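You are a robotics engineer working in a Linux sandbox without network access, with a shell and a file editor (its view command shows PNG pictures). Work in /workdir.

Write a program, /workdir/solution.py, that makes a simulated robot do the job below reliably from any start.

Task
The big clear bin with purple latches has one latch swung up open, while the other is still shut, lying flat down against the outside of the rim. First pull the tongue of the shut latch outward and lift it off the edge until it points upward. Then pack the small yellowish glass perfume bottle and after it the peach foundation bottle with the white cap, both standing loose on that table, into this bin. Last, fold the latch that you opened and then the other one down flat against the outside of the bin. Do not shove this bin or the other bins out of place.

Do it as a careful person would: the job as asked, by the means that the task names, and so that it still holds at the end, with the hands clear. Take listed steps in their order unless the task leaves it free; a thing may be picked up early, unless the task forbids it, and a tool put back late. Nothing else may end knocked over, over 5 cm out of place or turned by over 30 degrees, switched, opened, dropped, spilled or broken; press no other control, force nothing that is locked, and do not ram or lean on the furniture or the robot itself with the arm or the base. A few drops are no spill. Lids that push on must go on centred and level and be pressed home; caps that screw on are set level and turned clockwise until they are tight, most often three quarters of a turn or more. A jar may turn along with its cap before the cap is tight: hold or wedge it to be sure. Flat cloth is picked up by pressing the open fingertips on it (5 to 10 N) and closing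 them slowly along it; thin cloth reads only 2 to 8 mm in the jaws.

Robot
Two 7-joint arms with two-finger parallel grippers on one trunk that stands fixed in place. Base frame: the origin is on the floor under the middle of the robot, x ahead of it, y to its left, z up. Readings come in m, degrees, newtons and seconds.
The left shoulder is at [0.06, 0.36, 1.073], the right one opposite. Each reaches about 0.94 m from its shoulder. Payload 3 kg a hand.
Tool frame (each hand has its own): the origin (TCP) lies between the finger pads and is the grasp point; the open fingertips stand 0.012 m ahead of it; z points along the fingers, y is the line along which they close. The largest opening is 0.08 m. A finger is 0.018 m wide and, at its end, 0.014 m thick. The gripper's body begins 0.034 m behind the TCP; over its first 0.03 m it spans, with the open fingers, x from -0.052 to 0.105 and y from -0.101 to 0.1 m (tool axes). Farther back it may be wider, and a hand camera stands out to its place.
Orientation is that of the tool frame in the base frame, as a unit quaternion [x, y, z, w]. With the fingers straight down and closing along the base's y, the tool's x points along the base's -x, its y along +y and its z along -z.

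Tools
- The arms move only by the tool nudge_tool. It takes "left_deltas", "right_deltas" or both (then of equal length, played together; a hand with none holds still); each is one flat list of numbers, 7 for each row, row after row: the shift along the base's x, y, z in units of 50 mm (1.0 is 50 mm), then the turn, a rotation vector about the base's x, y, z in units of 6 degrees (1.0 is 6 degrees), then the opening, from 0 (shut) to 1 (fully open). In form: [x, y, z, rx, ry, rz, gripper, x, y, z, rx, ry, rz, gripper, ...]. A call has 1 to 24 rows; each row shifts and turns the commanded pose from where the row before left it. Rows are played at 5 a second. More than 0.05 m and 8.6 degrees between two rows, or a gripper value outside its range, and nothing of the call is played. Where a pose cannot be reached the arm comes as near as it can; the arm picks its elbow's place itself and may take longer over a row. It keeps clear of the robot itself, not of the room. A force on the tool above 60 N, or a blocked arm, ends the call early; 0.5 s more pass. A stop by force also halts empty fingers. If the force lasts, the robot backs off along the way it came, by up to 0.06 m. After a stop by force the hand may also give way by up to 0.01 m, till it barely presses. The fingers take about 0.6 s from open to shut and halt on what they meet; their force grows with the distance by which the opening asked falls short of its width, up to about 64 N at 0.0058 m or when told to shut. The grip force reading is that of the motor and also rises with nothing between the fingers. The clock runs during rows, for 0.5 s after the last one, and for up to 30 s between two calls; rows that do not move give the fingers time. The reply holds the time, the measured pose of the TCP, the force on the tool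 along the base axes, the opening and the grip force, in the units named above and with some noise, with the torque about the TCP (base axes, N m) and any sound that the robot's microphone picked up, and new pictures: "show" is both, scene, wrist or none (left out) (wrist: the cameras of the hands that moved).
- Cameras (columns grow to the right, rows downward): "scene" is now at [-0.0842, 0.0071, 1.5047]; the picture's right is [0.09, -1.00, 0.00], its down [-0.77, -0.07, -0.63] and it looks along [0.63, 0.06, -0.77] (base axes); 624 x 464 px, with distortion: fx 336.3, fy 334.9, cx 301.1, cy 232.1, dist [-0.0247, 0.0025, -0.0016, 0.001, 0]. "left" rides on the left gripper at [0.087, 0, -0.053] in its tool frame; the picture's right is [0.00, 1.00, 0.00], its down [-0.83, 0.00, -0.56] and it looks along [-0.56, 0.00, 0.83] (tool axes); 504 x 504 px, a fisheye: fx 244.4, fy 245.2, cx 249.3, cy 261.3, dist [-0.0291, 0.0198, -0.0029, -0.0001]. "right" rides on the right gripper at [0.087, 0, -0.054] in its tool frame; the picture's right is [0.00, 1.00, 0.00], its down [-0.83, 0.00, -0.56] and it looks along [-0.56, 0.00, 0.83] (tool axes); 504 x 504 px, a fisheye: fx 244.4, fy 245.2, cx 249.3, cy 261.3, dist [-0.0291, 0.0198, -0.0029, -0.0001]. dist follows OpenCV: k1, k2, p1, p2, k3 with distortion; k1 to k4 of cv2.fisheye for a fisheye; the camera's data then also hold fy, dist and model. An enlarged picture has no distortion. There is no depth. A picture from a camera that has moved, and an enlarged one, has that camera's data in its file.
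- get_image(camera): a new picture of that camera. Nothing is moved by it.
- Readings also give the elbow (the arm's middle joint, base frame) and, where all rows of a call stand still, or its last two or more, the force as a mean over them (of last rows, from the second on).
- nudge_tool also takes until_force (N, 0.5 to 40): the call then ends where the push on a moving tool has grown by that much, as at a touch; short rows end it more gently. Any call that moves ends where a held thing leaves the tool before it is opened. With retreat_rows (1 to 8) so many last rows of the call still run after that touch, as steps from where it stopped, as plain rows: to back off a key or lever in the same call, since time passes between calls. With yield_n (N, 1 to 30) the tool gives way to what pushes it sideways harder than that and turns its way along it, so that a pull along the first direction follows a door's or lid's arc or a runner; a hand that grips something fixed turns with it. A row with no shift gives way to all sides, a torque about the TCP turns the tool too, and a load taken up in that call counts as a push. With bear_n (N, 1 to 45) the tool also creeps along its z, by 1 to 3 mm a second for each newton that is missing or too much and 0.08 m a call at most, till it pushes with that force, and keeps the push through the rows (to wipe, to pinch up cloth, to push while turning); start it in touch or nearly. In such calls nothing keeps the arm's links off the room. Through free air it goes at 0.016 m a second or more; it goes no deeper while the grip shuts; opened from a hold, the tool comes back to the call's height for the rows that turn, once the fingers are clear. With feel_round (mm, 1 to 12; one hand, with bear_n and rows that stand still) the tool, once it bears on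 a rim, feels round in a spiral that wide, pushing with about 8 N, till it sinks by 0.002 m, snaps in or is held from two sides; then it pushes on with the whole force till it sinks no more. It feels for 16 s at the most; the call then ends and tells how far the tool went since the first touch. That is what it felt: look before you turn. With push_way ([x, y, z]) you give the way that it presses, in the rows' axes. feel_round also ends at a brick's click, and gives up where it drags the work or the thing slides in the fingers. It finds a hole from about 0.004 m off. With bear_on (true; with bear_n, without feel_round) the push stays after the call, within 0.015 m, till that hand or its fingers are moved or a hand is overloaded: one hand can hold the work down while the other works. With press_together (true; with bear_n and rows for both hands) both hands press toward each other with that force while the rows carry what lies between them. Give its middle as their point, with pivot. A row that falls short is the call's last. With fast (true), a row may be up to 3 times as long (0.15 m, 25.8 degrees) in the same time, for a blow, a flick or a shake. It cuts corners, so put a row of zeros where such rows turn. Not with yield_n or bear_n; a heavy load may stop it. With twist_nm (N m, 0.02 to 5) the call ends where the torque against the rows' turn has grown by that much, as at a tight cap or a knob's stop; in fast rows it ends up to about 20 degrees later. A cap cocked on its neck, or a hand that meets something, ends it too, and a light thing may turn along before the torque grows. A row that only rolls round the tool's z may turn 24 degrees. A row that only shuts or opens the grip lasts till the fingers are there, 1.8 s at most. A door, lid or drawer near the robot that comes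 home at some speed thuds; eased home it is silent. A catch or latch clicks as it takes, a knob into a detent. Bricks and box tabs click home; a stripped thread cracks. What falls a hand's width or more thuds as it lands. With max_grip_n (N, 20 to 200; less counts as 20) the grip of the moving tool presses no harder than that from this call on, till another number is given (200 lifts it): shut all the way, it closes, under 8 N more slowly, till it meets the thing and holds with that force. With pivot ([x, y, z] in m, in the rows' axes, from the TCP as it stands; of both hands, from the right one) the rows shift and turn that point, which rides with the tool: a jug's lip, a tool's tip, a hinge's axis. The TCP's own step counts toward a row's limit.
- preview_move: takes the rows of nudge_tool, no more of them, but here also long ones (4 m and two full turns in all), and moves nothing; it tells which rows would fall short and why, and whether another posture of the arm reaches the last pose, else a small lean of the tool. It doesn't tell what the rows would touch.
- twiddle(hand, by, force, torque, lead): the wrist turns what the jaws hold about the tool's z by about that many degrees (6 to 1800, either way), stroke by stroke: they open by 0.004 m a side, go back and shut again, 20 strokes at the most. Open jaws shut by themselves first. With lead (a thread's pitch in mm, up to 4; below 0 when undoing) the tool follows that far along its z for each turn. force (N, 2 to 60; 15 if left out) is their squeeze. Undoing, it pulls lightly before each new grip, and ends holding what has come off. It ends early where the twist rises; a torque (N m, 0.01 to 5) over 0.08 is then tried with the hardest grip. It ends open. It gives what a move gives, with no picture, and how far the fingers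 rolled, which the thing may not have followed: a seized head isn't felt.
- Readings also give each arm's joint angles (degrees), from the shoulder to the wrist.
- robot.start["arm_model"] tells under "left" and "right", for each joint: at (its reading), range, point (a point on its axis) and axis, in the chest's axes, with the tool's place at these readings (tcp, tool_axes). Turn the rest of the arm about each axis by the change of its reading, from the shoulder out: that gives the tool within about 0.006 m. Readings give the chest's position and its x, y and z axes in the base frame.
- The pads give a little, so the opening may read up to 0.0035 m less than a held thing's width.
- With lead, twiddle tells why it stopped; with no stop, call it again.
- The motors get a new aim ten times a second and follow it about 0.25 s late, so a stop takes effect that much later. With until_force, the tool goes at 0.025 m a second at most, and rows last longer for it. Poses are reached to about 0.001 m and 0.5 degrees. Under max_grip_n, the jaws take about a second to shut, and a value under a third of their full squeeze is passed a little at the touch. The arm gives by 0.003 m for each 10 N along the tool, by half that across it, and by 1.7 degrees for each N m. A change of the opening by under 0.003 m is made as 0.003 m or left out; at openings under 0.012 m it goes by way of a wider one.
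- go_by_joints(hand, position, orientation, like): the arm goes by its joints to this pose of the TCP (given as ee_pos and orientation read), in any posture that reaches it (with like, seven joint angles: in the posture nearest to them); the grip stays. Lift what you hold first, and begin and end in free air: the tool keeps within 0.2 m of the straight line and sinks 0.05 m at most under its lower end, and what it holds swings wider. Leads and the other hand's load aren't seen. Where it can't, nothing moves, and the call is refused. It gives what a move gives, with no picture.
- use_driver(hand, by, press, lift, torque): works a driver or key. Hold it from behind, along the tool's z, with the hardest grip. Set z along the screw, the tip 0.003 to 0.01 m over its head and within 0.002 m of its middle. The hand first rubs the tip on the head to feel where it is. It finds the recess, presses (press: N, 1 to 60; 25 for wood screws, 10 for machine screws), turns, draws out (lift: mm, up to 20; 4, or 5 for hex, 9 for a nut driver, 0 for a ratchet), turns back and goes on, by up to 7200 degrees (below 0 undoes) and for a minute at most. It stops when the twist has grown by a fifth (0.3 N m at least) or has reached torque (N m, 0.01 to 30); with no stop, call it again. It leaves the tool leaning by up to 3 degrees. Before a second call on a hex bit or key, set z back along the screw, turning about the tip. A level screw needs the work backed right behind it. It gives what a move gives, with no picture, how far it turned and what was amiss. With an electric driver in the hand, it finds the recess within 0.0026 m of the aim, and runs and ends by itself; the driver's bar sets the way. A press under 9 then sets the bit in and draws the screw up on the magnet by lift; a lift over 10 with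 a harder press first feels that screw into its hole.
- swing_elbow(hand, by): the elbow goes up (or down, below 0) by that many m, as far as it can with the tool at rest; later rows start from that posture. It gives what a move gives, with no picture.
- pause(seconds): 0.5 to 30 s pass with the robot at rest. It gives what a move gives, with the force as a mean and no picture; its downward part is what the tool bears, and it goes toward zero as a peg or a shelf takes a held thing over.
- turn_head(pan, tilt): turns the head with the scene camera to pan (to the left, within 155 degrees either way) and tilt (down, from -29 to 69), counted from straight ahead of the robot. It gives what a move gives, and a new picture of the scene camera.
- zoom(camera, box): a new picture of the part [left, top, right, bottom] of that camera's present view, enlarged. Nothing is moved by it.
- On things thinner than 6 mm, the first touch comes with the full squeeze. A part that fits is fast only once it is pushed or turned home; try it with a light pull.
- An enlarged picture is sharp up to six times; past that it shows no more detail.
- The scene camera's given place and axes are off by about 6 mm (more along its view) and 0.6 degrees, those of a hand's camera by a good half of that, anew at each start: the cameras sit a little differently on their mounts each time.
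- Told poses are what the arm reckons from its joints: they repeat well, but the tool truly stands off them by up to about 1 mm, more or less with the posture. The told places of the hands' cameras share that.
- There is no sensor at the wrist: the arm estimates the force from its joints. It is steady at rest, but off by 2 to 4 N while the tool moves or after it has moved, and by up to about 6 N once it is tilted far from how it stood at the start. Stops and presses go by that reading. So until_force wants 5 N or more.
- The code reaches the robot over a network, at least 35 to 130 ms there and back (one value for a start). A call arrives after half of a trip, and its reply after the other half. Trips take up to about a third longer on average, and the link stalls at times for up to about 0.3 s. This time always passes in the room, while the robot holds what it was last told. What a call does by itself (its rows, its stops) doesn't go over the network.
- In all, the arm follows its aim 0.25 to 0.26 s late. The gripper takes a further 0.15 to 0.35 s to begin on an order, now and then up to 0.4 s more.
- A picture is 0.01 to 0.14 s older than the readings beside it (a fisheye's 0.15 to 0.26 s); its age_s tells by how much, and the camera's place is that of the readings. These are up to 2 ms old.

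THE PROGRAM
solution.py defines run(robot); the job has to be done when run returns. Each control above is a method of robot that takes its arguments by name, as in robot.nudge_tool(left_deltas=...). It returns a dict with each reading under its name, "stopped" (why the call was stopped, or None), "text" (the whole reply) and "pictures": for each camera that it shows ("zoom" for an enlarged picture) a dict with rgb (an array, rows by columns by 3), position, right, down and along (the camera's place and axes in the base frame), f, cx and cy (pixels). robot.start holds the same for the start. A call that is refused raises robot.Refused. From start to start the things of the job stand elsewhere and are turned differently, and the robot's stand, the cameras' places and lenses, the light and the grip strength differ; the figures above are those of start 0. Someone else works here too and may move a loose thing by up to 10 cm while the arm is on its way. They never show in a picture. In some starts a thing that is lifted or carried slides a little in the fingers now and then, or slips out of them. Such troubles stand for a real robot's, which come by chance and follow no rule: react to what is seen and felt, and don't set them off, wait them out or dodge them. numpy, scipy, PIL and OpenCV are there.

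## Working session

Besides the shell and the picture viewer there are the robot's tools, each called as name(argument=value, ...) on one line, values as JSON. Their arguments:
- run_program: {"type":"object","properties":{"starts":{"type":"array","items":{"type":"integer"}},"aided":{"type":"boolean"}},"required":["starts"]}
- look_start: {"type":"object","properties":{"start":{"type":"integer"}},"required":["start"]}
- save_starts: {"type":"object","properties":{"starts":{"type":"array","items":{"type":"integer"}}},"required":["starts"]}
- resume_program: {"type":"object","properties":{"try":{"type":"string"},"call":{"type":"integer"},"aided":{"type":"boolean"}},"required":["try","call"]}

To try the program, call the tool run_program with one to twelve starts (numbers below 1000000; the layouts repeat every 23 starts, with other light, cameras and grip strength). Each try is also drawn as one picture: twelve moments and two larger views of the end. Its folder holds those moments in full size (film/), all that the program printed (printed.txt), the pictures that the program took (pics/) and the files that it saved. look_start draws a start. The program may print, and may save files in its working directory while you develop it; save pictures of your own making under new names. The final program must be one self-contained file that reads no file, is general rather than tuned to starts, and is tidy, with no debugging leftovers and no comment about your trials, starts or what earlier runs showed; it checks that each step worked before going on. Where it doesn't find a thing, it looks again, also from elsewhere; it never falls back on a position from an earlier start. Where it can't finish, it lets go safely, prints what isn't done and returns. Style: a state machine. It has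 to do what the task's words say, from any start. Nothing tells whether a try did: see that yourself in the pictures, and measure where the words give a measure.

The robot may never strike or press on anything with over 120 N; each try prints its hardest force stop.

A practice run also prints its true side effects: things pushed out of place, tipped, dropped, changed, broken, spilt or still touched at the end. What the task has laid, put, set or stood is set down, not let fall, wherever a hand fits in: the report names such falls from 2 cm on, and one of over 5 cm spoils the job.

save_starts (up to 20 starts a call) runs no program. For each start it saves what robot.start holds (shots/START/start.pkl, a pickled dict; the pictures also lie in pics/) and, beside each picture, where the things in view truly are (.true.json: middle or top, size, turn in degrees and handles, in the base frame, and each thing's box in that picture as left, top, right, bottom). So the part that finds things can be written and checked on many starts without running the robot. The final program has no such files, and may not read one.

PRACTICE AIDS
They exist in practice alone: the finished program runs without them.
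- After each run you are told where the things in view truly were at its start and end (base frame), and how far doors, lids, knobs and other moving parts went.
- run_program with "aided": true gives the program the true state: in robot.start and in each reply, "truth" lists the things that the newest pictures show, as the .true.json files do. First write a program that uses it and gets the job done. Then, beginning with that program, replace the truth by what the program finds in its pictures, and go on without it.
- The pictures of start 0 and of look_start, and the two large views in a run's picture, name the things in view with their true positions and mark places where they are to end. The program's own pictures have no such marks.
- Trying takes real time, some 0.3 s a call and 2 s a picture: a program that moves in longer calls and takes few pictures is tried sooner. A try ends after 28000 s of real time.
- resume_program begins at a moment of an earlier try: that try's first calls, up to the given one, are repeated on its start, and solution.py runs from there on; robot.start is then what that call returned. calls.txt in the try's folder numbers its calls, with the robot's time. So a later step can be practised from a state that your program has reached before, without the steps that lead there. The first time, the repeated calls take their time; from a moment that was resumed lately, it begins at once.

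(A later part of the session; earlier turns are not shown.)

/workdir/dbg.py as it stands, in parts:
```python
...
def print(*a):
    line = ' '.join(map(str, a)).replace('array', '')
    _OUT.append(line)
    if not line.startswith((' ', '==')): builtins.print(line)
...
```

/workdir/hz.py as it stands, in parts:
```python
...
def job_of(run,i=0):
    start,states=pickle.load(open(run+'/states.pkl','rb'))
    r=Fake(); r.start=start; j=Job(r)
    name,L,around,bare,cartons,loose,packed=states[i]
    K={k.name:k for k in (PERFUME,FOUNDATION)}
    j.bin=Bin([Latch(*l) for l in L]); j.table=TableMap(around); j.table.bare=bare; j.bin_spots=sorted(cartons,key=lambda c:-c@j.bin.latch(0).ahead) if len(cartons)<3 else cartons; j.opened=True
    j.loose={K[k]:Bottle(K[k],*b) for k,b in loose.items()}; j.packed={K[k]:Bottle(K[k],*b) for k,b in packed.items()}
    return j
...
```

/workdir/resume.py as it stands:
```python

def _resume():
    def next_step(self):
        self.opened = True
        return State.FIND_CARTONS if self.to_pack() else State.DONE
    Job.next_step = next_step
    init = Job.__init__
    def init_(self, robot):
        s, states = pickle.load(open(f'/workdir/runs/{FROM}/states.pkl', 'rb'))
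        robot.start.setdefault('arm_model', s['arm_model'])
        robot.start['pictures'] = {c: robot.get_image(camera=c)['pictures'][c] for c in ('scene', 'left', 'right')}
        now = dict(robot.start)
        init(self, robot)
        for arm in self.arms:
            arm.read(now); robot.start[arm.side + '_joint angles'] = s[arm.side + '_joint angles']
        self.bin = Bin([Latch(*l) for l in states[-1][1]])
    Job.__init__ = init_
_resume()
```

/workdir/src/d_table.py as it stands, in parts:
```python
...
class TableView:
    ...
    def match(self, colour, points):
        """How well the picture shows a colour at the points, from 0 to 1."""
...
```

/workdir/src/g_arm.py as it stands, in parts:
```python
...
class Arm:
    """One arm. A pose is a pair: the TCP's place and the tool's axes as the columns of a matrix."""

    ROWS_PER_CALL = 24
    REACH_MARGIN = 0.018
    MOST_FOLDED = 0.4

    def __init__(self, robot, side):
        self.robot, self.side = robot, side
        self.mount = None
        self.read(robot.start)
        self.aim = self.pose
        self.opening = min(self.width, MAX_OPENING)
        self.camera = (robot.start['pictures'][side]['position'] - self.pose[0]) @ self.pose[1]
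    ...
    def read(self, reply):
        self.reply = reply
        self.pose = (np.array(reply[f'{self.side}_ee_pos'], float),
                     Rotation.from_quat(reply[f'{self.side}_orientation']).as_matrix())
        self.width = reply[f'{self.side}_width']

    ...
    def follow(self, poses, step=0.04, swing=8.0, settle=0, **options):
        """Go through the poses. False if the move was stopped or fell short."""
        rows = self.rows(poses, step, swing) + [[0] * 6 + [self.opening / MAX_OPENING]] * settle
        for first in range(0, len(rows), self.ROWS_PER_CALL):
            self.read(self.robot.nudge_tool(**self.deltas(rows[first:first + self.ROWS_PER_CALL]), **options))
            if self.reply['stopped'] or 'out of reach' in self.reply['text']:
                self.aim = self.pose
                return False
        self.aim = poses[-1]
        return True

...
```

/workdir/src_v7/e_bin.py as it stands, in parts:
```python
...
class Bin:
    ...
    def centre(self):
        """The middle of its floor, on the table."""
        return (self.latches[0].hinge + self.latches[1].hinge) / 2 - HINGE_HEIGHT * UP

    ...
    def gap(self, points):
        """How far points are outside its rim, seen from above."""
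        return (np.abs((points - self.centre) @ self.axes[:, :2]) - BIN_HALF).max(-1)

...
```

```bash
cd /workdir && grep -v "cannot\|latch 3\|cartons\|== find_\|== survey" runs/056_start2302/trace.txt | sed 's/stopped in row//; s/the commanded.*//; s/ tq .* g [0-9]*//' | cut -c1-140 | grep -v " True .* w \(60\|48\)" | head -90;  cat src/*.py dbg.py resume.py > solution.py; echo "FROM='055_start500068'" >> solution.py
```

```text
   latch 6 [ 0.501 -0.427  0.926] 0.3 [(([-0.6, -0.3, -0.4]), 0.0)]
   find perf 3 (1, ([ 0.553, -0.555,  0.793])) 0.52 [([-3., -2., -1.])]
   find foun 3 (1, ([ 0.249, -0.698,  0.807])) 0.74 [([-3., -1., -1.])]
== pick t=182
   find perf 3 (1, ([ 0.555, -0.555,  0.793])) 0.66 [([-1., -2., -1.])]
   find perf 1 (1, ([ 0.554, -0.517,  0.793])) 0.10 [([-2., 36., -1.])]
PICK: the perfume bottle seems to have moved
   find perf 3 (1, ([ 0.552, -0.555,  0.793])) 0.50 [([-4., -2., -1.])]
   find foun 3 (1, ([ 0.25 , -0.698,  0.807])) 0.73 [([-2., -1., -1.])]
== pick t=218
   find perf 3 (1, ([ 0.555, -0.555,  0.793])) 0.68 [([-1., -2., -1.])]
    right True [ 0.555 -0.554  0.813] to [ 0.555 -0.555  0.813] lean 26 w 36.0 [-0.6  0.5  1.7] None 
== stow t=247
    right False [ 0.555 -0.554  1.009] to [ 0.705 -0.294  1.048] lean 26 w 20.8 [ 0.3 -0.4 -0.4]  8 (right hand): the held thing left the to
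STOW: the perfume bottle is not in the fingers
   find perf 3 (0, ([ 0.547, -0.506,  0.767])) 0.37 [([-2., -4., -0.])]
   find foun 3 (1, ([ 0.249, -0.698,  0.807])) 0.75 [([-3., -1., -1.])]
== pick t=295
   find perf 3 (0, ([ 0.547, -0.502,  0.767])) 0.57 [([-2., -0., -0.])]
== rake t=307
    right True [ 0.558 -0.536  0.817] to [ 0.558 -0.536  0.817] lean 40 w 0.0 [0.7 1.  1.6] None 
    right True [ 0.59  -0.524  0.817] to [ 0.591 -0.523  0.817] lean 40 w 0.0 [-2.9 -2.   0.6] None 
    right True [ 0.59  -0.523  0.787] to [ 0.591 -0.523  0.787] lean 40 w 0.0 [-0.9  1.3  1.9] None 
   find perf 3 (0, ([ 0.499, -0.516,  0.767])) 0.60 [([-1.,  0., -0.])]
== pick t=341
   find perf 3 (0, ([ 0.5  , -0.517,  0.767])) 0.59 [([-0., -1., -0.])]
== rake t=352
    right True [ 0.497 -0.517  0.801] to [ 0.498 -0.518  0.8  ] lean 20 w 0.0 [0.1 0.8 2. ] None 
    right True [ 0.531 -0.511  0.8  ] to [ 0.532 -0.512  0.8  ] lean 20 w 0.0 [-0.5 -1.   0.6] None 
    right True [ 0.531 -0.511  0.771] to [ 0.532 -0.512  0.77 ] lean 20 w 0.0 [ 1.1 -0.5  2.2] None 
   find perf 3 (0, ([ 0.43 , -0.534,  0.767])) 0.57 [([-1., -2., -0.])]
== pick t=388
   find perf 3 (0, ([ 0.431, -0.537,  0.767])) 0.58 [([-0., -5., -0.])]
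   find perf 1 (0, ([ 0.435, -0.543,  0.767])) 0.58 [([  4., -11.,  -0.])]
    right True [ 0.43  -0.537  0.769] to [ 0.431 -0.537  0.769] lean 1 w 35.7 [0.7 0.6 1.6] None 
== set_aside t=421
    right False [ 0.426 -0.658  0.77 ] to [ 0.424 -0.657  0.749] lean 0 w 35.0 [ 0.3 -0.7  2.1]  19 (right hand): touch; 
    right False [ 0.425 -0.658  0.77 ] to [ 0.424 -0.657  0.749] lean 0 w 35.0 [ 0.  -0.8  0.6]  3 (right hand): touch; 
== pick t=441
   find perf 3 (0, ([ 0.429, -0.669,  0.767])) 0.56 [([-1.,  2., -0.])]
   find perf 1 (0, ([ 0.432, -0.674,  0.767])) 0.58 [([ 2., -3., -0.])]
    right False [ 0.421 -0.649  0.812] to [ 0.422 -0.65   0.769] lean 45 w 60.8 [-1.3  0.8  1.8] None 
PICK: the right hand did not get through: out of reach
   find perf 3 (0, ([ 0.43 , -0.675,  0.767])) 0.46 [([ 0., -4., -0.])]
   find foun 3 (1, ([ 0.249, -0.698,  0.807])) 0.74 [([-3., -1., -1.])]
== pick t=488
   find perf 3 (0, ([ 0.429, -0.669,  0.767])) 0.60 [([-1.,  2., -0.])]
   find perf 1 (0, ([ 0.432, -0.674,  0.767])) 0.61 [([ 2., -3., -0.])]
    right True [ 0.422 -0.651  0.769] to [ 0.421 -0.65   0.769] lean 45 w 31.3 [-0.8  1.6  1.5] None 
== set_aside t=523
    right False [ 0.442 -0.586  0.862] to [ 0.444 -0.577  0.863] lean 34 w 14.6 [0.4 0.3 0.6]  24 (right hand): the held thing left the tool
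SET_ASIDE: the perfume bottle is not in the fingers
   find perf 3 (1, ([ 0.439, -0.588,  0.793])) 0.55 [([-1., -2., -1.])]
   find foun 3 (1, ([ 0.249, -0.698,  0.807])) 0.74 [([-3., -1., -1.])]
== pick t=550
   find perf 3 (1, ([ 0.439, -0.588,  0.793])) 0.68 [([-1., -2., -1.])]
   find perf 1 (1, ([ 0.439, -0.587,  0.793])) 0.67 [([-1., -1., -1.])]
    right True [ 0.439 -0.588  0.814] to [ 0.439 -0.588  0.813] lean 0 w 36.6 [0.9 1.  1.3] None 
== stow t=579
    right False [ 0.439 -0.588  0.913] to [ 0.706 -0.293  1.048] lean 0 w 26.7 [0.  0.3 0.9]  4 (right hand): the held thing left the tool; 
STOW: the perfume bottle is not in the fingers
   find perf 3 (0, ([ 0.446, -0.611,  0.767])) 0.72 [([-2., -4.,  2.])]
   find foun 3 (1, ([ 0.249, -0.698,  0.807])) 0.73 [([-3., -1., -1.])]
== pick t=625
   find perf 3 (0, ([ 0.449, -0.606,  0.767])) 0.74 [([1., 1., 2.])]
   find perf 1 (0, ([ 0.448, -0.606,  0.767])) 0.59 [([-0.,  1.,  2.])]
    right True [ 0.45  -0.606  0.769] to [ 0.449 -0.606  0.769] lean 0 w 35.3 [-0.2 -0.9  2.1] None 
== set_aside t=660
    right False [ 0.425 -0.657  0.769] to [ 0.424 -0.657  0.749] lean 0 w 35.3 [-0.9  0.7  1. ]  19 (right hand): touch; 
    right False [ 0.424 -0.657  0.769] to [ 0.424 -0.657  0.749] lean 0 w 35.3 [-0.7  0.3  1.5]  2 (right hand): touch; 
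== pick t=683
   find perf 3 (0, ([ 0.422, -0.655,  0.767])) 0.58 [([-2.,  1.,  2.])]
    right False [ 0.414 -0.637  0.948] to [ 0.414 -0.637  0.819] lean 45 w 60.1 [-2.2  0.5  1.1] None 
PICK: the right hand did not get through: out of reach
   find perf 3 (0, ([ 0.421, -0.658,  0.767])) 0.47 [([-3., -2.,  2.])]
   find foun 3 (1, ([ 0.249, -0.698,  0.807])) 0.72 [([-3., -1., -1.])]
== pick t=725
   find perf 3 (0, ([ 0.421, -0.654,  0.767])) 0.59 [([-3.,  2.,  2.])]
   find perf 1 (0, ([ 0.424, -0.658,  0.767])) 0.80 [([ 0., -2.,  2.])]
    right True [ 0.423 -0.655  0.769] to [ 0.421 -0.654  0.769] lean 0 w 35.0 [0.8 0.7 2.7] None 
== set_aside t=760
    right False [ 0.385 -0.718  0.772] to [ 0.384 -0.717  0.749] lean 0 w 35.0 [0.4 0.1 1.5]  18 (right hand): touch; 
    right False [ 0.385 -0.718  0.772] to [ 0.384 -0.717  0.749] lean 0 w 35.0 [0.  0.  1.2]  2 (right hand): touch; 
== pick t=774
   find perf 3 (0, ([ 0.385, -0.722,  0.767])) 0.53 [([-1., -3.,  2.])]
    right True [ 0.382 -0.702  0.818] to [ 0.381 -0.702  0.819] lean 45 w 59.8 [-0.4  0.3  0.5] None 
   find perf 1 (0, ([ 0.385, -0.716,  0.767])) 0.69 [([-1.,  3.,  2.])]
    right True [ 0.382 -0.702  0.769] to [ 0.381 -0.702  0.769] lean 45 w 59.8 [-1.1  0.6  0.4] None 
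    right True [ 0.382 -0.702  0.769] to [ 0.381 -0.702  0.769] lean 45 w 35.0 [-1.1  0.5  0.7] None 
== set_aside t=811
```

resume_program(try="055_start500068", call=689, aided=true)

```text
start 500068: the program ran to its end; ended at 1232 s after 284 calls; force stops 0; side effects: none; picture: runs/057_start500068/film.png
truly, at the start (base frame, m): purple bin latch middle [0.502, -0.427, 0.917], turned to 0.0 degrees (shut 0.0, open 180.0); slim perfume bottle middle [0.391, -0.733, 0.794], turned -149.0 degrees; brow kit bin middle [0.645, -0.305, 0.839], turned -50.0 degrees; peach foundation bottle middle [0.252, -0.697, 0.808], turned -75.0 degrees; purple bin latch middle [0.789, -0.184, 0.934], turned to 180.0 degrees (shut 0.0, open 180.0)
truly, at the end (base frame, m): purple bin latch middle [0.503, -0.427, 0.917], turned to 0.0 degrees (shut 0.0, open 180.0); slim perfume bottle middle [0.709, -0.294, 0.846], turned -125.0 degrees; brow kit bin middle [0.646, -0.305, 0.839], turned -50.0 degrees; peach foundation bottle middle [0.668, -0.233, 0.86], turned 12.0 degrees; purple bin latch middle [0.789, -0.184, 0.934], turned to 180.0 degrees (shut 0.0, open 180.0)
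truly, parts that move: purple bin latch turns from 0 (shut) to 180 (open) degrees: 0 at the start, 0 to 0 on the way, 0 at the end; purple bin latch turns from 0 (shut) to 180 (open) degrees: 180 at the start, 180 to 180 on the way, 180 at the end; purple bin latch turns from 0 (shut) to 180 (open) degrees: 0 at the start, 0 to 0 on the way, 0 at the end; purple bin latch turns from 0 (shut) to 180 (open) degrees: 180 at the start, 180 to 180 on the way, 180 at the end
Searching for the bin, since the latch is not seen clearly.
Done.
```

```bash
cd /workdir && grep -c cannot runs/057_start500068/trace.txt; grep  "elbow\|==\|Search" runs/057_start500068/trace.txt | cut -c1-160 | tr '\n' '|'; echo; grep elbow runs/056_start2302/trace.txt; grep "latch 3" runs/056_start2302/trace.txt | cut -c1-100
```

```text
13
== find_bin t=894|Searching for the bin, since the latch is not seen clearly.|    elbow [0.144, -0.2071, 1.3489] [-0.0851, -0.339, 1.3648] [-19.2, -40.0, -19.6, 130.7, -12.6, 87.4, -33.8] None|== find_cartons t=976|== survey_table t=983|== find_cartons t=1041|== survey_table t=1050|== pick t=1060|== set_aside t=1094|== pick t=1109|== set_aside t=1144|== pick t=1168|== stow t=1194|== check_packed t=1218|
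   latch 3 [ 0.789 -0.184  0.925] 180.5 [(([ 0.1, -0.2, -1.1]), 180.0)]
   latch 3 [ 0.502 -0.427  0.925] -0.4 [(([-0.5, -0.5, -0.6]), 0.0)]
   latch 3 [ 0.789 -0.184  0.925] 180.4 [(([ 0.2, -0.4, -0.5]), 180.0)]
   latch 3 [ 0.511 -0.425  0.925] -0.7 [(([ 0.1, -1.3, -1.4]), 0.0)]
   latch 3 [ 0.793 -0.176  0.926] 180.4 [(([ 0.2, -0.4, -0.2]), 180.0)]
```

```bash
cd /workdir && export OMP_NUM_THREADS=1 && sed -i 's/MOST_FOLDED = 0.4$/MOST_FOLDED = 0.38/' src/g_arm.py && python3 - <<'E'
from hz import *
import glob,re
n=0; runs=0; slipruns=0
for f in sorted(glob.glob('runs/*/trace.txt')):
    T=open(f).read().split('\n')
    try: j=job_of(f[:-10],0)
    except Exception: continue
    runs+=1; had=False
    for i,l in enumerate(T):
        if 'not in the fingers' in l and 'DROP' not in ' '.join(T[i-3:i]):
            m=re.match(r'    (\w+) (\w+) \[(.*?)\] to',T[i-1])
            if not m: print(f[5:-10],'?',T[i-1][:60]); continue
            p=np.array(m.group(3).split(),float); n+=1; had=True
            if j.bin.gap(p)<0.03: print(f[5:-10],l[:24],'gap %.3f h %.3f'%(j.bin.gap(p),p[2]-j.bin.centre[2]))
    slipruns+=had
print(n,slipruns,runs)
E
grep -l "not in the fingers" runs/04[0-3]*/printed.txt | wc -l; grep -c "not in the fingers" runs/04[0-3]*/printed.txt | grep -v ":0"; cat dropin.py
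```

```text
027_start43 STOW: the foundation bot gap -0.003 h 0.339
36 19 88
3
runs/040_start6912/printed.txt:1
runs/040_start6917/printed.txt:3
runs/040_start6918/printed.txt:1

# ---- development: let the bottles fall on the way, and push them to the bin's wall
MOST_STATES = 200
def _harness():
    ns = Job.next_step
    def next_step(self):
        self.opened = True
        return State.FIND_CARTONS if self.to_pack() else State.DONE
    Job.next_step = next_step
    stow = Job.stow
    drops = Counter(); pushed = Counter()
    def stow_(self):
        g = self.move.grip; arm = g.arm
        rng = np.random.default_rng(int(arm.reply['t'] * 1e3))
        if drops[g.kind] < 1:
            drops[g.kind] += 1
            way = [arm.aim, *self.planner(g.kind).carry(g, arm.aim, self.move.target)]
            poses = [p for e in zip(way, way[1:]) for p in poses_between(*e, 2 + int(np.linalg.norm(e[0][0] - e[1][0]) / 0.02))]
            first = sum(self.bin.gap(p[0]) > 0.025 for p in poses)
            self.carry(poses[:rng.integers(first, first + 8) + 1])
            print('    DROP at', arm.pose[0]); arm.jaws(0.07); arm.jaws(0); self.check_held()
        return stow(self)
    Job.stow = stow_
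    pick = Job.pick
    def pick_(self):
        k = self.to_pack()[0]; b = self.loose[k]; L = self.bin.latch(0)
        while not b.standing and pushed[k] < 2 and PUSH(k):
            pushed[k] += 1
            b = self.look_closely(k); out = (b.middle - L.hinge) @ L.out; foot = level(b.middle) + self.over_table(0.025) * UP
            ax = hand_down(-L.out, 28); a = (foot + (0.04 + 0.05 * abs(b.axis @ L.out)) * L.out, ax); z = (foot - (out - 0.024) * L.out, ax)
            arm = self.best_arm(z)
            if arm.can_follow([*self.way_to(arm, a), z]) and self.planner(k).is_roomy(arm, a):
                arm.opening = 0.035; self.approach(arm, a); arm.follow([z], step=0.005, until_force=6); arm.follow([shifted(arm.aim, 0.04 * L.out + 0.04 * UP)]); print('    PUSHED')
            else: pushed[k] = 2
        return pick(self)
    Job.pick = pick_
PUSH = lambda k: False
_harness()
```

```bash
cd /workdir && export OMP_NUM_THREADS=1 && cat src/*.py > solution.py && python3 lint.py && wc -l solution.py && rm -rf src_v8 && cp -r src src_v8 && python3 t_plan.py | grep -c FAIL; python3 -c "
import random; random.seed(77)
print([23*random.randint(1000,43000)+l for l in (2,5,10,12,13,14,15,16,17,19,21,22)])"
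```

```text
1704 lines
1703 solution.py
0
[403928, 514239, 320423, 385492, 314101, 196434, 463626, 740846, 863943, 944491, 381476, 242281]
```

run_program(starts=[403928,514239,320423,385492,314101,196434,463626,740846,863943,944491,381476,242281])

```text
start 403928: the program ran to its end; ended at 397 s after 294 calls; force stops 0; side effects: none; picture: runs/058_start403928/film.png
truly, at the start (base frame, m): purple bin latch middle [0.502, -0.426, 0.917], turned to 0.0 degrees (shut 0.0, open 180.0); slim perfume bottle middle [0.391, -0.733, 0.794], turned -149.0 degrees; brow kit bin middle [0.645, -0.305, 0.839], turned -50.0 degrees; peach foundation bottle middle [0.252, -0.696, 0.808], turned -75.0 degrees; purple bin latch middle [0.789, -0.184, 0.934], turned to 180.0 degrees (shut 0.0, open 180.0); navy brow kit middle [0.594, -0.39, 0.831], turned 58.0 degrees; mascara bag middle [0.615, -0.401, 0.807], turned 41.0 degrees; mascara bag middle [0.547, -0.319, 0.807], turned 37.0 degrees; mascara bag middle [0.617, -0.4, 0.771], turned 41.0 degrees; mascara bag middle [0.548, -0.317, 0.771], turned 40.0 degrees
truly, at the end (base frame, m): purple bin latch middle [0.504, -0.425, 0.917], turned to 0.0 degrees (shut 0.0, open 180.0); slim perfume bottle middle [0.707, -0.289, 0.846], turned -80.0 degrees; brow kit bin middle [0.647, -0.304, 0.839], turned -50.0 degrees; peach foundation bottle middle [0.67, -0.229, 0.86], turned -17.0 degrees; purple bin latch middle [0.79, -0.182, 0.917], turned to 0.0 degrees (shut 0.0, open 180.0)
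truly, parts that move: purple bin latch turns from 0 (shut) to 180 (open) degrees: 0 at the start, 0 to 0 on the way, 0 at the end; purple bin latch turns from 0 (shut) to 180 (open) degrees: 180 at the start, 180 to 180 on the way, 180 at the end; purple bin latch turns from 0 (shut) to 180 (open) degrees: 0.4 at the start, 0.4 to 0.4 on the way, 0.4 at the end; purple bin latch turns from 0 (shut) to 180 (open) degrees: 26.6 at the start, 0 to 180 on the way, 0 at the end; purple bin latch turns from 0 (shut) to 180 (open) degrees: 180 at the start, -0 to 180 on the way, -0 at the end; purple bin latch turns from 0 (shut) to 180 (open) degrees: 11.1 at the start, 11.1 to 11.1 on the way, 11.1 at the end; purple bin latch turns from 0 (shut) to 180 (open) degrees: 180 at the start, 180 to 180 on the way, 180 at the end; purple bin latch turns from 0 (shut) to 180 (open) degrees: 1.3 at the start, -0 to 1.3 on the way, 0 at the end
Done.

start 514239: the program ran to its end; ended at 490 s after 370 calls; force stops 0; side effects: none; picture: runs/058_start514239/film.png
truly, at the start (base frame, m): purple bin latch middle [0.726, 0.125, 0.91], turned to 0.0 degrees (shut 0.0, open 180.0); slim perfume bottle middle [0.792, -0.26, 0.786], turned -115.0 degrees; brow kit bin middle [0.71, 0.313, 0.831], turned 5.0 degrees; peach foundation bottle middle [0.833, -0.167, 0.8], turned 17.0 degrees; purple bin latch middle [0.694, 0.5, 0.927], turned to 180.0 degrees (shut 0.0, open 180.0)
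truly, at the end (base frame, m): purple bin latch middle [0.723, 0.127, 0.91], turned to 0.0 degrees (shut 0.0, open 180.0); slim perfume bottle middle [0.735, 0.37, 0.838], turned 20.0 degrees; brow kit bin middle [0.708, 0.315, 0.831], turned 5.0 degrees; peach foundation bottle middle [0.663, 0.374, 0.852], turned 61.0 degrees; purple bin latch middle [0.693, 0.502, 0.91], turned to 0.0 degrees (shut 0.0, open 180.0); wand concealer bag middle [0.488, 0.784, 0.899], turned -19.0 degrees; wand concealer bag middle [0.329, 0.752, 0.836], turned 168.0 degrees; wand concealer bag middle [0.453, 0.761, 0.843], turned 4.0 degrees
truly, parts that move: purple bin latch turns from 0 (shut) to 180 (open) degrees: 0 at the start, 0 to 0 on the way, 0 at the end; purple bin latch turns from 0 (shut) to 180 (open) degrees: 180 at the start, 180 to 180 on the way, 180 at the end; purple bin latch turns from 0 (shut) to 180 (open) degrees: 0 at the start, 0 to 0 on the way, 0 at the end; purple bin latch turns from 0 (shut) to 180 (open) degrees: 0.4 at the start, 0.4 to 0.4 on the way, 0.4 at the end; purple bin latch turns from 0 (shut) to 180 (open) degrees: 180 at the start, 180 to 180 on the way, 180 at the end; purple bin latch turns from 0 (shut) to 180 (open) degrees: 23.5 at the start, -0 to 180 on the way, 0 at the end; purple bin latch turns from 0 (shut) to 180 (open) degrees: 180 at the start, 11.4 to 180 on the way, 11.4 at the end; purple bin latch turns from 0 (shut) to 180 (open) degrees: 10.7 at the start, 10.7 to 10.7 on the way, 10.7 at the end
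Done.

start 320423: the program ran to its end; ended at 608 s after 460 calls; force stops 0; side effects: none; picture: runs/058_start320423/film.png
truly, at the start (base frame, m): purple bin latch middle [0.642, 0.02, 0.899], turned to 0.0 degrees (shut 0.0, open 180.0); slim perfume bottle middle [0.709, -0.191, 0.775], turned -105.0 degrees; brow kit bin middle [0.636, 0.208, 0.82], turned 2.0 degrees; peach foundation bottle middle [0.587, -0.37, 0.789], turned -44.0 degrees; purple bin latch middle [0.63, 0.396, 0.916], turned to 180.0 degrees (shut 0.0, open 180.0); cream brow kit middle [0.594, 0.271, 0.776], turned 109.0 degrees; cream brow kit middle [0.665, 0.263, 0.776], turned 113.0 degrees; mascara bag middle [0.579, 0.289, 0.752], turned 92.0 degrees
truly, at the end (base frame, m): purple bin latch middle [0.643, 0.021, 0.899], turned to 0.0 degrees (shut 0.0, open 180.0); slim perfume bottle middle [0.661, 0.263, 0.827], turned -26.0 degrees; brow kit bin middle [0.636, 0.209, 0.82], turned 2.0 degrees; peach foundation bottle middle [0.59, 0.27, 0.841], turned -7.0 degrees; purple bin latch middle [0.629, 0.397, 0.899], turned to 0.0 degrees (shut 0.0, open 180.0); wand concealer bag middle [0.138, 0.771, 0.9], turned 10.0 degrees; wand concealer bag middle [0.442, 0.795, 0.881], turned -5.0 degrees; wand concealer bag middle [0.394, 0.697, 0.825], turned 159.0 degrees; wand concealer bag middle [0.133, 0.769, 0.864], turned 101.0 degrees; wand concealer bag middle [0.556, 0.706, 0.888], turned -28.0 degrees; wand concealer bag middle [0.2, 0.771, 0.827], turned 9.0 degrees; wand concealer bag middle [0.417, 0.82, 0.847], turned 171.0 degrees; lip balm bag middle [0.253, 0.657, 0.777], turned 177.0 degrees
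truly, parts that move: purple bin latch turns from 0 (shut) to 180 (open) degrees: 0 at the start, 0 to 0 on the way, 0 at the end; purple bin latch turns from 0 (shut) to 180 (open) degrees: 180 at the start, 7.6 to 180 on the way, 11.8 at the end; purple bin latch turns from 0 (shut) to 180 (open) degrees: 0.2 at the start, 0.2 to 0.2 on the way, 0.2 at the end; purple bin latch turns from 0 (shut) to 180 (open) degrees: 31.8 at the start, 0 to 180 on the way, 0 at the end; purple bin latch turns from 0 (shut) to 180 (open) degrees: 180 at the start, -0 to 180 on the way, -0 at the end; purple bin latch turns from 0 (shut) to 180 (open) degrees: 180 at the start, 11.4 to 180 on the way, 11.4 at the end; purple bin latch turns from 0 (shut) to 180 (open) degrees: 0 at the start, 0 to 0 on the way, 0 at the end; purple bin latch turns from 0 (shut) to 180 (open) degrees: 0 at the start, 0 to 0 on the way, 0 at the end
Done.

start 385492: the program ran to its end; ended at 502 s after 370 calls; force stops 0; side effects: none; picture: runs/058_start385492/film.png
truly, at the start (base frame, m): purple bin latch middle [0.757, 0.0, 0.915], turned to 0.0 degrees (shut 0.0, open 180.0); slim perfume bottle middle [0.621, -0.497, 0.792], turned 75.0 degrees; brow kit bin middle [0.768, 0.187, 0.837], turned -4.0 degrees; peach foundation bottle middle [0.719, -0.408, 0.806], turned -81.0 degrees; purple bin latch middle [0.78, 0.375, 0.932], turned to 180.0 degrees (shut 0.0, open 180.0)
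truly, at the end (base frame, m): purple bin latch middle [0.757, -0.001, 0.915], turned to 0.0 degrees (shut 0.0, open 180.0); slim perfume bottle middle [0.802, 0.239, 0.844], turned 63.0 degrees; brow kit bin middle [0.768, 0.187, 0.837], turned -3.0 degrees; peach foundation bottle middle [0.734, 0.252, 0.858], turned -55.0 degrees; purple bin latch middle [0.779, 0.375, 0.915], turned to 0.0 degrees (shut 0.0, open 180.0); wand concealer bag middle [0.504, 0.775, 0.897], turned -5.0 degrees; wand concealer bag middle [0.456, 0.678, 0.841], turned 159.0 degrees; lip balm bag middle [0.315, 0.637, 0.794], turned 177.0 degrees; lip balm bag middle [0.248, 0.656, 0.796], turned -54.0 degrees; wand concealer bag middle [0.321, 0.711, 0.799], turned -92.0 degrees; wand concealer bag middle [0.361, 0.717, 0.802], turned -54.0 degrees; wand concealer bag middle [0.478, 0.801, 0.863], turned 171.0 degrees; bagged bin middle [0.244, 0.716, 0.804], turned -4.0 degrees
truly, parts that move: purple bin latch turns from 0 (shut) to 180 (open) degrees: 0 at the start, 0 to 0 on the way, 0 at the end; purple bin latch turns from 0 (shut) to 180 (open) degrees: 180 at the start, 180 to 180 on the way, 180 at the end; purple bin latch turns from 0 (shut) to 180 (open) degrees: 0.2 at the start, 0.2 to 0.2 on the way, 0.2 at the end; purple bin latch turns from 0 (shut) to 180 (open) degrees: 24.5 at the start, -0 to 180 on the way, 0 at the end; purple bin latch turns from 0 (shut) to 180 (open) degrees: 180 at the start, 180 to 180 on the way, 180 at the end; purple bin latch turns from 0 (shut) to 180 (open) degrees: 180 at the start, 17.2 to 180 on the way, 17.2 at the end; purple bin latch turns from 0 (shut) to 180 (open) degrees: 11 at the start, -0 to 11 on the way, -0 at the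 end; purple bin latch turns from 0 (shut) to 180 (open) degrees: 11.2 at the start, 11.2 to 11.2 on the way, 11.2 at the end
Done.

start 314101: the program ran to its end; ended at 466 s after 338 calls; force stops 0; side effects: none; picture: runs/058_start314101/film.png
truly, at the start (base frame, m): purple bin latch middle [0.691, 0.099, 0.916], turned to 0.0 degrees (shut 0.0, open 180.0); slim perfume bottle middle [0.718, 0.003, 0.793], turned 134.0 degrees; brow kit bin middle [0.674, 0.287, 0.838], turned 5.0 degrees; peach foundation bottle middle [0.547, -0.059, 0.807], turned 6.0 degrees; purple bin latch middle [0.657, 0.474, 0.933], turned to 180.0 degrees (shut 0.0, open 180.0); white brow kit middle [0.907, -0.058, 0.814], turned 104.0 degrees
truly, at the end (base frame, m): purple bin latch middle [0.693, 0.097, 0.916], turned to 0.0 degrees (shut 0.0, open 180.0); slim perfume bottle middle [0.698, 0.341, 0.845], turned 57.0 degrees; brow kit bin middle [0.674, 0.285, 0.838], turned 6.0 degrees; peach foundation bottle middle [0.626, 0.342, 0.859], turned 45.0 degrees; purple bin latch middle [0.655, 0.472, 0.916], turned to 0.0 degrees (shut 0.0, open 180.0); wand concealer bag middle [0.449, 0.757, 0.905], turned -19.0 degrees; wand concealer bag middle [0.322, 0.828, 0.898], turned 4.0 degrees; wand concealer bag middle [0.29, 0.724, 0.843], turned 168.0 degrees; wand concealer bag middle [0.414, 0.734, 0.849], turned 4.0 degrees; wand concealer bag middle [0.293, 0.849, 0.864], turned 180.0 degrees; wand concealer bag middle [0.442, 0.851, 0.888], turned -145.0 degrees; lip balm bag middle [0.388, 0.739, 0.811], turned 100.0 degrees
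truly, parts that move: purple bin latch turns from 0 (shut) to 180 (open) degrees: 0 at the start, 0 to 0 on the way, 0 at the end; purple bin latch turns from 0 (shut) to 180 (open) degrees: 180 at the start, 180 to 180 on the way, 180 at the end; purple bin latch turns from 0 (shut) to 180 (open) degrees: 0.2 at the start, 0.2 to 0.2 on the way, 0.2 at the end; purple bin latch turns from 0 (shut) to 180 (open) degrees: 30.7 at the start, 6.2 to 180 on the way, 13.4 at the end; purple bin latch turns from 0 (shut) to 180 (open) degrees: 180 at the start, 180 to 180 on the way, 180 at the end; purple bin latch turns from 0 (shut) to 180 (open) degrees: 180 at the start, 180 to 180 on the way, 180 at the end; purple bin latch turns from 0 (shut) to 180 (open) degrees: -0 at the start, -0 to -0 on the way, -0 at the end; purple bin latch turns from 0 (shut) to 180 (open) degrees: 180 at the start, 180 to 180 on the way, 180 at the end
Done.

start 196434: the program ran to its end; ended at 493 s after 370 calls; force stops 0; side effects: none; picture: runs/058_start196434/film.png
truly, at the start (base frame, m): purple bin latch middle [0.706, 0.068, 0.906], turned to 0.0 degrees (shut 0.0, open 180.0); slim perfume bottle middle [0.672, -0.474, 0.782], turned 1.0 degrees; brow kit bin middle [0.704, 0.256, 0.827], turned 1.0 degrees; peach foundation bottle middle [0.71, -0.231, 0.796], turned 167.0 degrees; purple bin latch middle [0.702, 0.444, 0.923], turned to 180.0 degrees (shut 0.0, open 180.0); cream brow kit middle [0.663, 0.32, 0.783], turned 108.0 degrees; mascara bag middle [0.652, 0.172, 0.795], turned 88.0 degrees; navy brow kit middle [0.737, 0.162, 0.819], turned 109.0 degrees; mascara bag middle [0.649, 0.338, 0.759], turned 91.0 degrees; cream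 brow kit middle [0.734, 0.311, 0.783], turned 112.0 degrees
truly, at the end (base frame, m): purple bin latch middle [0.706, 0.068, 0.906], turned to 0.0 degrees (shut 0.0, open 180.0); slim perfume bottle middle [0.732, 0.311, 0.834], turned 51.0 degrees; brow kit bin middle [0.704, 0.256, 0.827], turned 1.0 degrees; peach foundation bottle middle [0.663, 0.319, 0.848], turned -148.0 degrees; purple bin latch middle [0.702, 0.444, 0.906], turned to 0.0 degrees (shut 0.0, open 180.0); wand concealer bag middle [0.356, 0.722, 0.832], turned 164.0 degrees; wand concealer bag middle [0.517, 0.743, 0.894], turned -24.0 degrees; wand concealer bag middle [0.48, 0.722, 0.839], turned 0.0 degrees
truly, parts that move: purple bin latch turns from 0 (shut) to 180 (open) degrees: 0 at the start, 0 to 180 on the way, 0 at the end; purple bin latch turns from 0 (shut) to 180 (open) degrees: 180 at the start, -0 to 180 on the way, 0 at the end
Done.

start 463626: the program ran to its end; ended at 790 s after 538 calls; force stops 0; side effects: none; picture: runs/058_start463626/film.png
truly, at the start (base frame, m): purple bin latch middle [0.654, 0.014, 0.911], turned to 0.0 degrees (shut 0.0, open 180.0); slim perfume bottle middle [0.564, -0.407, 0.787], turned -80.0 degrees; brow kit bin middle [0.67, 0.201, 0.832], turned -5.0 degrees; peach foundation bottle middle [0.765, -0.323, 0.801], turned -171.0 degrees; purple bin latch middle [0.685, 0.389, 0.928], turned to 180.0 degrees (shut 0.0, open 180.0); cream brow kit middle [0.635, 0.269, 0.788], turned 103.0 degrees; mascara bag middle [0.61, 0.122, 0.8], turned 82.0 degrees; navy brow kit middle [0.693, 0.104, 0.824], turned 103.0 degrees; mascara bag middle [0.622, 0.288, 0.764], turned 86.0 degrees; cream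 brow kit middle [0.704, 0.253, 0.788], turned 107.0 degrees; mascara bag middle [0.609, 0.124, 0.764], turned 85.0 degrees; mascara bag middle [0.716, 0.112, 0.8], turned 86.0 degrees; mascara bag middle [0.731, 0.28, 0.764], turned 86.0 degrees; mascara bag middle [0.717, 0.114, 0.764], turned 86.0 degrees
truly, at the end (base frame, m): purple bin latch middle [0.655, 0.016, 0.911], turned to 0.0 degrees (shut 0.0, open 180.0); slim perfume bottle middle [0.705, 0.255, 0.839], turned -69.0 degrees; brow kit bin middle [0.67, 0.204, 0.832], turned -4.0 degrees; peach foundation bottle middle [0.635, 0.271, 0.853], turned -171.0 degrees; purple bin latch middle [0.684, 0.391, 0.911], turned to 0.0 degrees (shut 0.0, open 180.0); wand concealer bag middle [0.426, 0.686, 0.837], turned 160.0 degrees; lip balm bag middle [0.286, 0.644, 0.79], turned 177.0 degrees; wand concealer bag middle [0.588, 0.695, 0.9], turned -27.0 degrees; wand concealer bag middle [0.331, 0.725, 0.797], turned -54.0 degrees; wand concealer bag middle [0.292, 0.718, 0.794], turned -92.0 degrees
truly, parts that move: purple bin latch turns from 0 (shut) to 180 (open) degrees: 0 at the start, 0 to 0 on the way, 0 at the end; purple bin latch turns from 0 (shut) to 180 (open) degrees: 180 at the start, 180 to 180 on the way, 180 at the end; purple bin latch turns from 0 (shut) to 180 (open) degrees: 0.6 at the start, 0.6 to 0.6 on the way, 0.6 at the end; purple bin latch turns from 0 (shut) to 180 (open) degrees: 24.4 at the start, 0 to 123.6 on the way, 0 at the end; purple bin latch turns from 0 (shut) to 180 (open) degrees: 180 at the start, 180 to 180 on the way, 180 at the end; purple bin latch turns from 0 (shut) to 180 (open) degrees: 180 at the start, 13.2 to 180 on the way, 13.2 at the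 end; purple bin latch turns from 0 (shut) to 180 (open) degrees: 10.9 at the start, -0 to 10.9 on the way, 0 at the end; purple bin latch turns from 0 (shut) to 180 (open) degrees: 180 at the start, 180 to 180 on the way, 180 at the end
SET_ASIDE: the foundation bottle is not in the fingers
STOW: the foundation bottle is not in the fingers
Done.

start 740846: the program ran to its end; ended at 901 s after 730 calls; force stops 0; side effects: none; picture: runs/058_start740846/film.png
truly, at the start (base frame, m): purple bin latch middle [0.693, 0.134, 0.909], turned to 0.0 degrees (shut 0.0, open 180.0); slim perfume bottle middle [0.61, -0.303, 0.786], turned 156.0 degrees; brow kit bin middle [0.682, 0.322, 0.831], turned 3.0 degrees; peach foundation bottle middle [0.562, -0.211, 0.8], turned 1.0 degrees; purple bin latch middle [0.671, 0.509, 0.926], turned to 180.0 degrees (shut 0.0, open 180.0); cream brow kit middle [0.638, 0.384, 0.787], turned 111.0 degrees; mascara bag middle [0.634, 0.235, 0.799], turned 90.0 degrees; mascara bag middle [0.623, 0.401, 0.763], turned 94.0 degrees; navy brow kit middle [0.719, 0.229, 0.823], turned 111.0 degrees; cream brow kit middle [0.709, 0.377, 0.787], turned 115.0 degrees; mascara bag middle [0.633, 0.236, 0.763], turned 93.0 degrees; mascara bag middle [0.741, 0.24, 0.799], turned 94.0 degrees
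truly, at the end (base frame, m): purple bin latch middle [0.694, 0.137, 0.926], turned to 180.0 degrees (shut 0.0, open 180.0); slim perfume bottle middle [0.704, 0.381, 0.838], turned 178.0 degrees; brow kit bin middle [0.682, 0.324, 0.831], turned 4.0 degrees; peach foundation bottle middle [0.686, 0.135, 0.801], turned 33.0 degrees; purple bin latch middle [0.67, 0.512, 0.926], turned to 180.0 degrees (shut 0.0, open 180.0); wand concealer bag middle [0.472, 0.798, 0.898], turned -21.0 degrees; wand concealer bag middle [0.312, 0.77, 0.835], turned 167.0 degrees; wand concealer bag middle [0.348, 0.873, 0.891], turned 2.0 degrees; wand concealer bag middle [0.436, 0.776, 0.842], turned 3.0 degrees
truly, parts that move: purple bin latch turns from 0 (shut) to 180 (open) degrees: 0 at the start, 0 to 0 on the way, 0 at the end; purple bin latch turns from 0 (shut) to 180 (open) degrees: 180 at the start, 180 to 180 on the way, 180 at the end; purple bin latch turns from 0 (shut) to 180 (open) degrees: 0 at the start, 0 to 0.2 on the way, 0.2 at the end; purple bin latch turns from 0 (shut) to 180 (open) degrees: 180 at the start, 180 to 180 on the way, 180 at the end; purple bin latch turns from 0 (shut) to 180 (open) degrees: 180 at the start, 180 to 180 on the way, 180 at the end; purple bin latch turns from 0 (shut) to 180 (open) degrees: 19.9 at the start, 15.6 to 124.2 on the way, 124.2 at the end; purple bin latch turns from 0 (shut) to 180 (open) degrees: 180 at the start, 180 to 180 on the way, 180 at the end; purple bin latch turns from 0 (shut) to 180 (open) degrees: 180 at the start, 180 to 180 on the way, 180 at the end
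STOW: the foundation bottle is not in the fingers
PICK: no hand has a way to take the foundation bottle
PICK: no hand has a way to take the foundation bottle
PICK: no hand has a way to take the foundation bottle
PICK: no hand has a way to take the foundation bottle
PICK: no hand has a way to take the foundation bottle
PICK: no hand has a way to take the foundation bottle
PICK: no hand has a way to take the foundation bottle
PICK: no hand has a way to take the foundation bottle
PICK: no hand has a way to take the foundation bottle
PICK: no hand has a way to take the foundation bottle
PICK: no hand has a way to take the foundation bottle
PICK: no hand has a way to take the foundation bottle
PICK: no hand has a way to take the foundation bottle
PICK: no hand has a way to take the foundation bottle
PICK: no hand has a way to take the foundation bottle
Not done: pack the foundation bottle; fold the latch that was shut; fold the other latch.

start 863943: the program ran to its end; ended at 456 s after 343 calls; force stops 0; side effects: none; picture: runs/058_start863943/film.png
truly, at the start (base frame, m): purple bin latch middle [0.728, 0.08, 0.906], turned to 0.0 degrees (shut 0.0, open 180.0); slim perfume bottle middle [0.648, -0.033, 0.782], turned -28.0 degrees; brow kit bin middle [0.735, 0.268, 0.827], turned -2.0 degrees; peach foundation bottle middle [0.645, -0.298, 0.796], turned 135.0 degrees; purple bin latch middle [0.743, 0.456, 0.923], turned to 180.0 degrees (shut 0.0, open 180.0); cream brow kit middle [0.698, 0.334, 0.783], turned 105.0 degrees; mascara bag middle [0.679, 0.186, 0.795], turned 85.0 degrees; mascara bag middle [0.684, 0.353, 0.759], turned 88.0 degrees
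truly, at the end (base frame, m): purple bin latch middle [0.727, 0.08, 0.906], turned to 0.0 degrees (shut 0.0, open 180.0); slim perfume bottle middle [0.762, 0.319, 0.834], turned -13.0 degrees; brow kit bin middle [0.735, 0.268, 0.827], turned -2.0 degrees; peach foundation bottle middle [0.694, 0.334, 0.848], turned -174.0 degrees; purple bin latch middle [0.743, 0.456, 0.906], turned to 0.0 degrees (shut 0.0, open 180.0)
truly, parts that move: purple bin latch turns from 0 (shut) to 180 (open) degrees: 0 at the start, 0 to 0 on the way, 0 at the end; purple bin latch turns from 0 (shut) to 180 (open) degrees: 180 at the start, -0 to 180 on the way, 0 at the end; purple bin latch turns from 0 (shut) to 180 (open) degrees: 0.3 at the start, -0 to 180 on the way, 0 at the end; purple bin latch turns from 0 (shut) to 180 (open) degrees: 180 at the start, 9.8 to 180 on the way, 9.8 at the end
Done.

start 944491: the program ran to its end; ended at 482 s after 369 calls; force stops 0; side effects: none; picture: runs/058_start944491/film.png
truly, at the start (base frame, m): purple bin latch middle [0.64, 0.071, 0.909], turned to 0.0 degrees (shut 0.0, open 180.0); slim perfume bottle middle [0.646, -0.31, 0.786], turned 153.0 degrees; brow kit bin middle [0.668, 0.257, 0.831], turned -8.0 degrees; peach foundation bottle middle [0.806, -0.096, 0.8], turned -9.0 degrees; purple bin latch middle [0.695, 0.443, 0.926], turned to 180.0 degrees (shut 0.0, open 180.0); wand concealer bag middle [0.572, 0.719, 0.898], turned -26.0 degrees; cream brow kit middle [0.637, 0.327, 0.787], turned 99.0 degrees; navy brow kit middle [0.685, 0.159, 0.823], turned 100.0 degrees; wand concealer bag middle [0.534, 0.7, 0.842], turned -3.0 degrees; mascara bag middle [0.626, 0.347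, 0.763], turned 82.0 degrees; cream brow kit middle [0.706, 0.306, 0.787], turned 103.0 degrees; wand concealer bag middle [0.653, 0.701, 0.837], turned 1.0 degrees; mascara bag middle [0.603, 0.182, 0.799], turned 79.0 degrees; mascara bag middle [0.708, 0.165, 0.799], turned 82.0 degrees; wand concealer bag middle [0.409, 0.707, 0.836], turned 161.0 degrees
truly, at the end (base frame, m): purple bin latch middle [0.642, 0.073, 0.909], turned to 0.0 degrees (shut 0.0, open 180.0); slim perfume bottle middle [0.701, 0.306, 0.838], turned -178.0 degrees; brow kit bin middle [0.668, 0.259, 0.831], turned -8.0 degrees; peach foundation bottle middle [0.634, 0.325, 0.852], turned 73.0 degrees; purple bin latch middle [0.695, 0.445, 0.909], turned to 0.0 degrees (shut 0.0, open 180.0)
truly, parts that move: purple bin latch turns from 0 (shut) to 180 (open) degrees: 0 at the start, 0 to 0 on the way, 0 at the end; purple bin latch turns from 0 (shut) to 180 (open) degrees: 180 at the start, 180 to 180 on the way, 180 at the end; purple bin latch turns from 0 (shut) to 180 (open) degrees: 0.1 at the start, 0.1 to 121.8 on the way, 121.8 at the end; purple bin latch turns from 0 (shut) to 180 (open) degrees: 180 at the start, 180 to 180 on the way, 180 at the end; purple bin latch turns from 0 (shut) to 180 (open) degrees: 180 at the start, 0 to 180 on the way, 0 at the end; purple bin latch turns from 0 (shut) to 180 (open) degrees: 180 at the start, 180 to 180 on the way, 180 at the end; purple bin latch turns from 0 (shut) to 180 (open) degrees: 11.4 at the start, 11.4 to 11.4 on the way, 11.4 at the end; purple bin latch turns from 0 (shut) to 180 (open) degrees: 10.9 at the start, -0 to 10.9 on the way, 0 at the end
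Done.

start 381476: the program ran to its end; ended at 449 s after 344 calls; force stops 0; side effects: none; picture: runs/058_start381476/film.png
truly, at the start (base frame, m): purple bin latch middle [0.634, 0.113, 0.918], turned to 0.0 degrees (shut 0.0, open 180.0); slim perfume bottle middle [0.667, -0.31, 0.795], turned -68.0 degrees; brow kit bin middle [0.647, 0.3, 0.84], turned -4.0 degrees; peach foundation bottle middle [0.537, -0.322, 0.809], turned 46.0 degrees; purple bin latch middle [0.659, 0.488, 0.935], turned to 180.0 degrees (shut 0.0, open 180.0); mascara bag middle [0.588, 0.22, 0.808], turned 83.0 degrees; cream brow kit middle [0.611, 0.368, 0.796], turned 104.0 degrees; white brow kit middle [0.883, -0.107, 0.816], turned 99.0 degrees; mascara bag middle [0.598, 0.387, 0.772], turned 87.0 degrees; white brow kit middle [0.925, -0.102, 0.837], turned 70.0 degrees; cream brow kit middle [0.878, -0.101, 0.798], turned -93.0 degrees; mascara bag middle [0.587, 0.222, 0.772], turned 86.0 degrees; navy brow kit middle [0.672, 0.204, 0.832], turned 104.0 degrees; cream brow kit middle [0.681, 0.352, 0.796], turned 107.0 degrees
truly, at the end (base frame, m): purple bin latch middle [0.634, 0.112, 0.918], turned to 0.0 degrees (shut 0.0, open 180.0); slim perfume bottle middle [0.678, 0.351, 0.847], turned 58.0 degrees; brow kit bin middle [0.647, 0.3, 0.84], turned -4.0 degrees; peach foundation bottle middle [0.609, 0.366, 0.861], turned -111.0 degrees; purple bin latch middle [0.659, 0.487, 0.918], turned to 0.0 degrees (shut 0.0, open 180.0); wand concealer bag middle [0.38, 0.828, 0.9], turned -1.0 degrees; wand concealer bag middle [0.499, 0.746, 0.907], turned -24.0 degrees; wand concealer bag middle [0.338, 0.727, 0.844], turned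 164.0 degrees; wand concealer bag middle [0.462, 0.726, 0.851], turned -1.0 degrees; wand concealer bag middle [0.352, 0.851, 0.866], turned 175.0 degrees; wand concealer bag middle [0.24, 0.761, 0.805], turned -51.0 degrees; wand concealer bag middle [0.5, 0.84, 0.89], turned -150.0 degrees; lip balm bag middle [0.437, 0.734, 0.813], turned 95.0 degrees
truly, parts that move: purple bin latch turns from 0 (shut) to 180 (open) degrees: 0 at the start, 0 to 180 on the way, 0 at the end; purple bin latch turns from 0 (shut) to 180 (open) degrees: 180 at the start, 11.2 to 180 on the way, 11.2 at the end; purple bin latch turns from 0 (shut) to 180 (open) degrees: 180 at the start, 180 to 180 on the way, 180 at the end; purple bin latch turns from 0 (shut) to 180 (open) degrees: 180 at the start, 18.1 to 180 on the way, 18.1 at the end; purple bin latch turns from 0 (shut) to 180 (open) degrees: 0 at the start, 0 to 0 on the way, 0 at the end; purple bin latch turns from 0 (shut) to 180 (open) degrees: 10.4 at the start, -0 to 10.4 on the way, 0 at the end
Done.

start 242281: the program ran to its end; ended at 446 s after 343 calls; force stops 0; side effects: none; picture: runs/058_start242281/film.png
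truly, at the start (base frame, m): purple bin latch middle [0.603, 0.075, 0.914], turned to 0.0 degrees (shut 0.0, open 180.0); slim perfume bottle middle [0.577, -0.243, 0.791], turned 6.0 degrees; brow kit bin middle [0.639, 0.26, 0.836], turned -11.0 degrees; peach foundation bottle middle [0.652, -0.276, 0.805], turned -170.0 degrees; purple bin latch middle [0.674, 0.445, 0.931], turned to 180.0 degrees (shut 0.0, open 180.0); brick lipstick middle [0.789, -0.361, 0.836], turned 22.0 degrees; brick lipstick middle [0.762, -0.356, 0.82], turned 88.0 degrees; brick lipstick middle [0.817, -0.346, 0.814], turned 22.0 degrees; brick lipstick middle [0.766, -0.339, 0.787], turned -5.0 degrees; cream brow kit middle [0.951, -0.223, 0.845], turned 1.0 degrees; brick lipstick middle [0.796, -0.417, 0.836], turned 25.0 degrees; brick lipstick middle [0.797, -0.399, 0.82], turned 21.0 degrees; brick lipstick middle [0.754, -0.447, 0.831], turned 4.0 degrees; brick lipstick middle [0.797, -0.337, 0.772], turned -163.0 degrees; brick lipstick middle [0.794, -0.444, 0.835], turned -136.0 degrees; brick lipstick middle [0.786, -0.322, 0.757], turned -87.0 degrees
truly, at the end (base frame, m): purple bin latch middle [0.603, 0.075, 0.914], turned to 0.0 degrees (shut 0.0, open 180.0); slim perfume bottle middle [0.677, 0.307, 0.843], turned 51.0 degrees; brow kit bin middle [0.639, 0.26, 0.836], turned -11.0 degrees; peach foundation bottle middle [0.61, 0.332, 0.857], turned -123.0 degrees; purple bin latch middle [0.674, 0.445, 0.914], turned to 0.0 degrees (shut 0.0, open 180.0)
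truly, parts that move: purple bin latch turns from 0 (shut) to 180 (open) degrees: 0 at the start, 0 to 0.5 on the way, 0 at the end; purple bin latch turns from 0 (shut) to 180 (open) degrees: 180 at the start, -0 to 180 on the way, 0 at the end; purple bin latch turns from 0 (shut) to 180 (open) degrees: 24.1 at the start, -0 to 180 on the way, 0 at the end
Done.
```

```bash
cd /workdir && ls runs/058_start740846/pics | grep png | tail -8 | tr '\n' ' '; python3 - <<'E'
import cv2,glob,numpy as np
F=sorted(glob.glob('/workdir/runs/058_start740846/pics/*.png'))[-3:]
cv2.imwrite('/workdir/v/a.png',np.hstack([cv2.imread(f)[40:440,50:450] for f in F]))
E
awk '$2>370 && $2<440' runs/058_start740846/calls.txt | grep -v preview | tr '\n' ';' | sed 's/nudge_tool/n/g; s/get_image/img/g; s/ s / /g'
```

```text
753_right.png 757_right.png 763_right.png 767_right.png 771_right.png 775_right.png 779_right.png 783_right.png 278 372.5 n;279 372.6 img;280 375.9 n;281 377.6 n;282 379.2 n;283 383.0 n;284 384.2 n;285 385.8 n;286 387.7 n;287 388.9 n;288 393.2 n;290 394.0 n;291 399.6 n;292 400.7 n;293 400.9 img;295 402.5 n;296 403.6 n;297 403.7 img;299 405.1 n;300 406.3 n;301 406.4 img;302 411.9 n;303 414.4 go_by_joints;305 415.2 n;306 419.4 n;307 419.5 img;309 421.8 n;310 423.7 n;311 423.8 img;313 425.2 n;314 426.4 n;315 426.4 img;317 427.5 n;318 429.7 n;319 429.8 img;321 431.2 n;322 432.4 n;323 432.5 img;325 433.5 n;326 435.9 n;327 435.9 img;329 437.7 n;330 438.9 n;331 438.9 img;
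```

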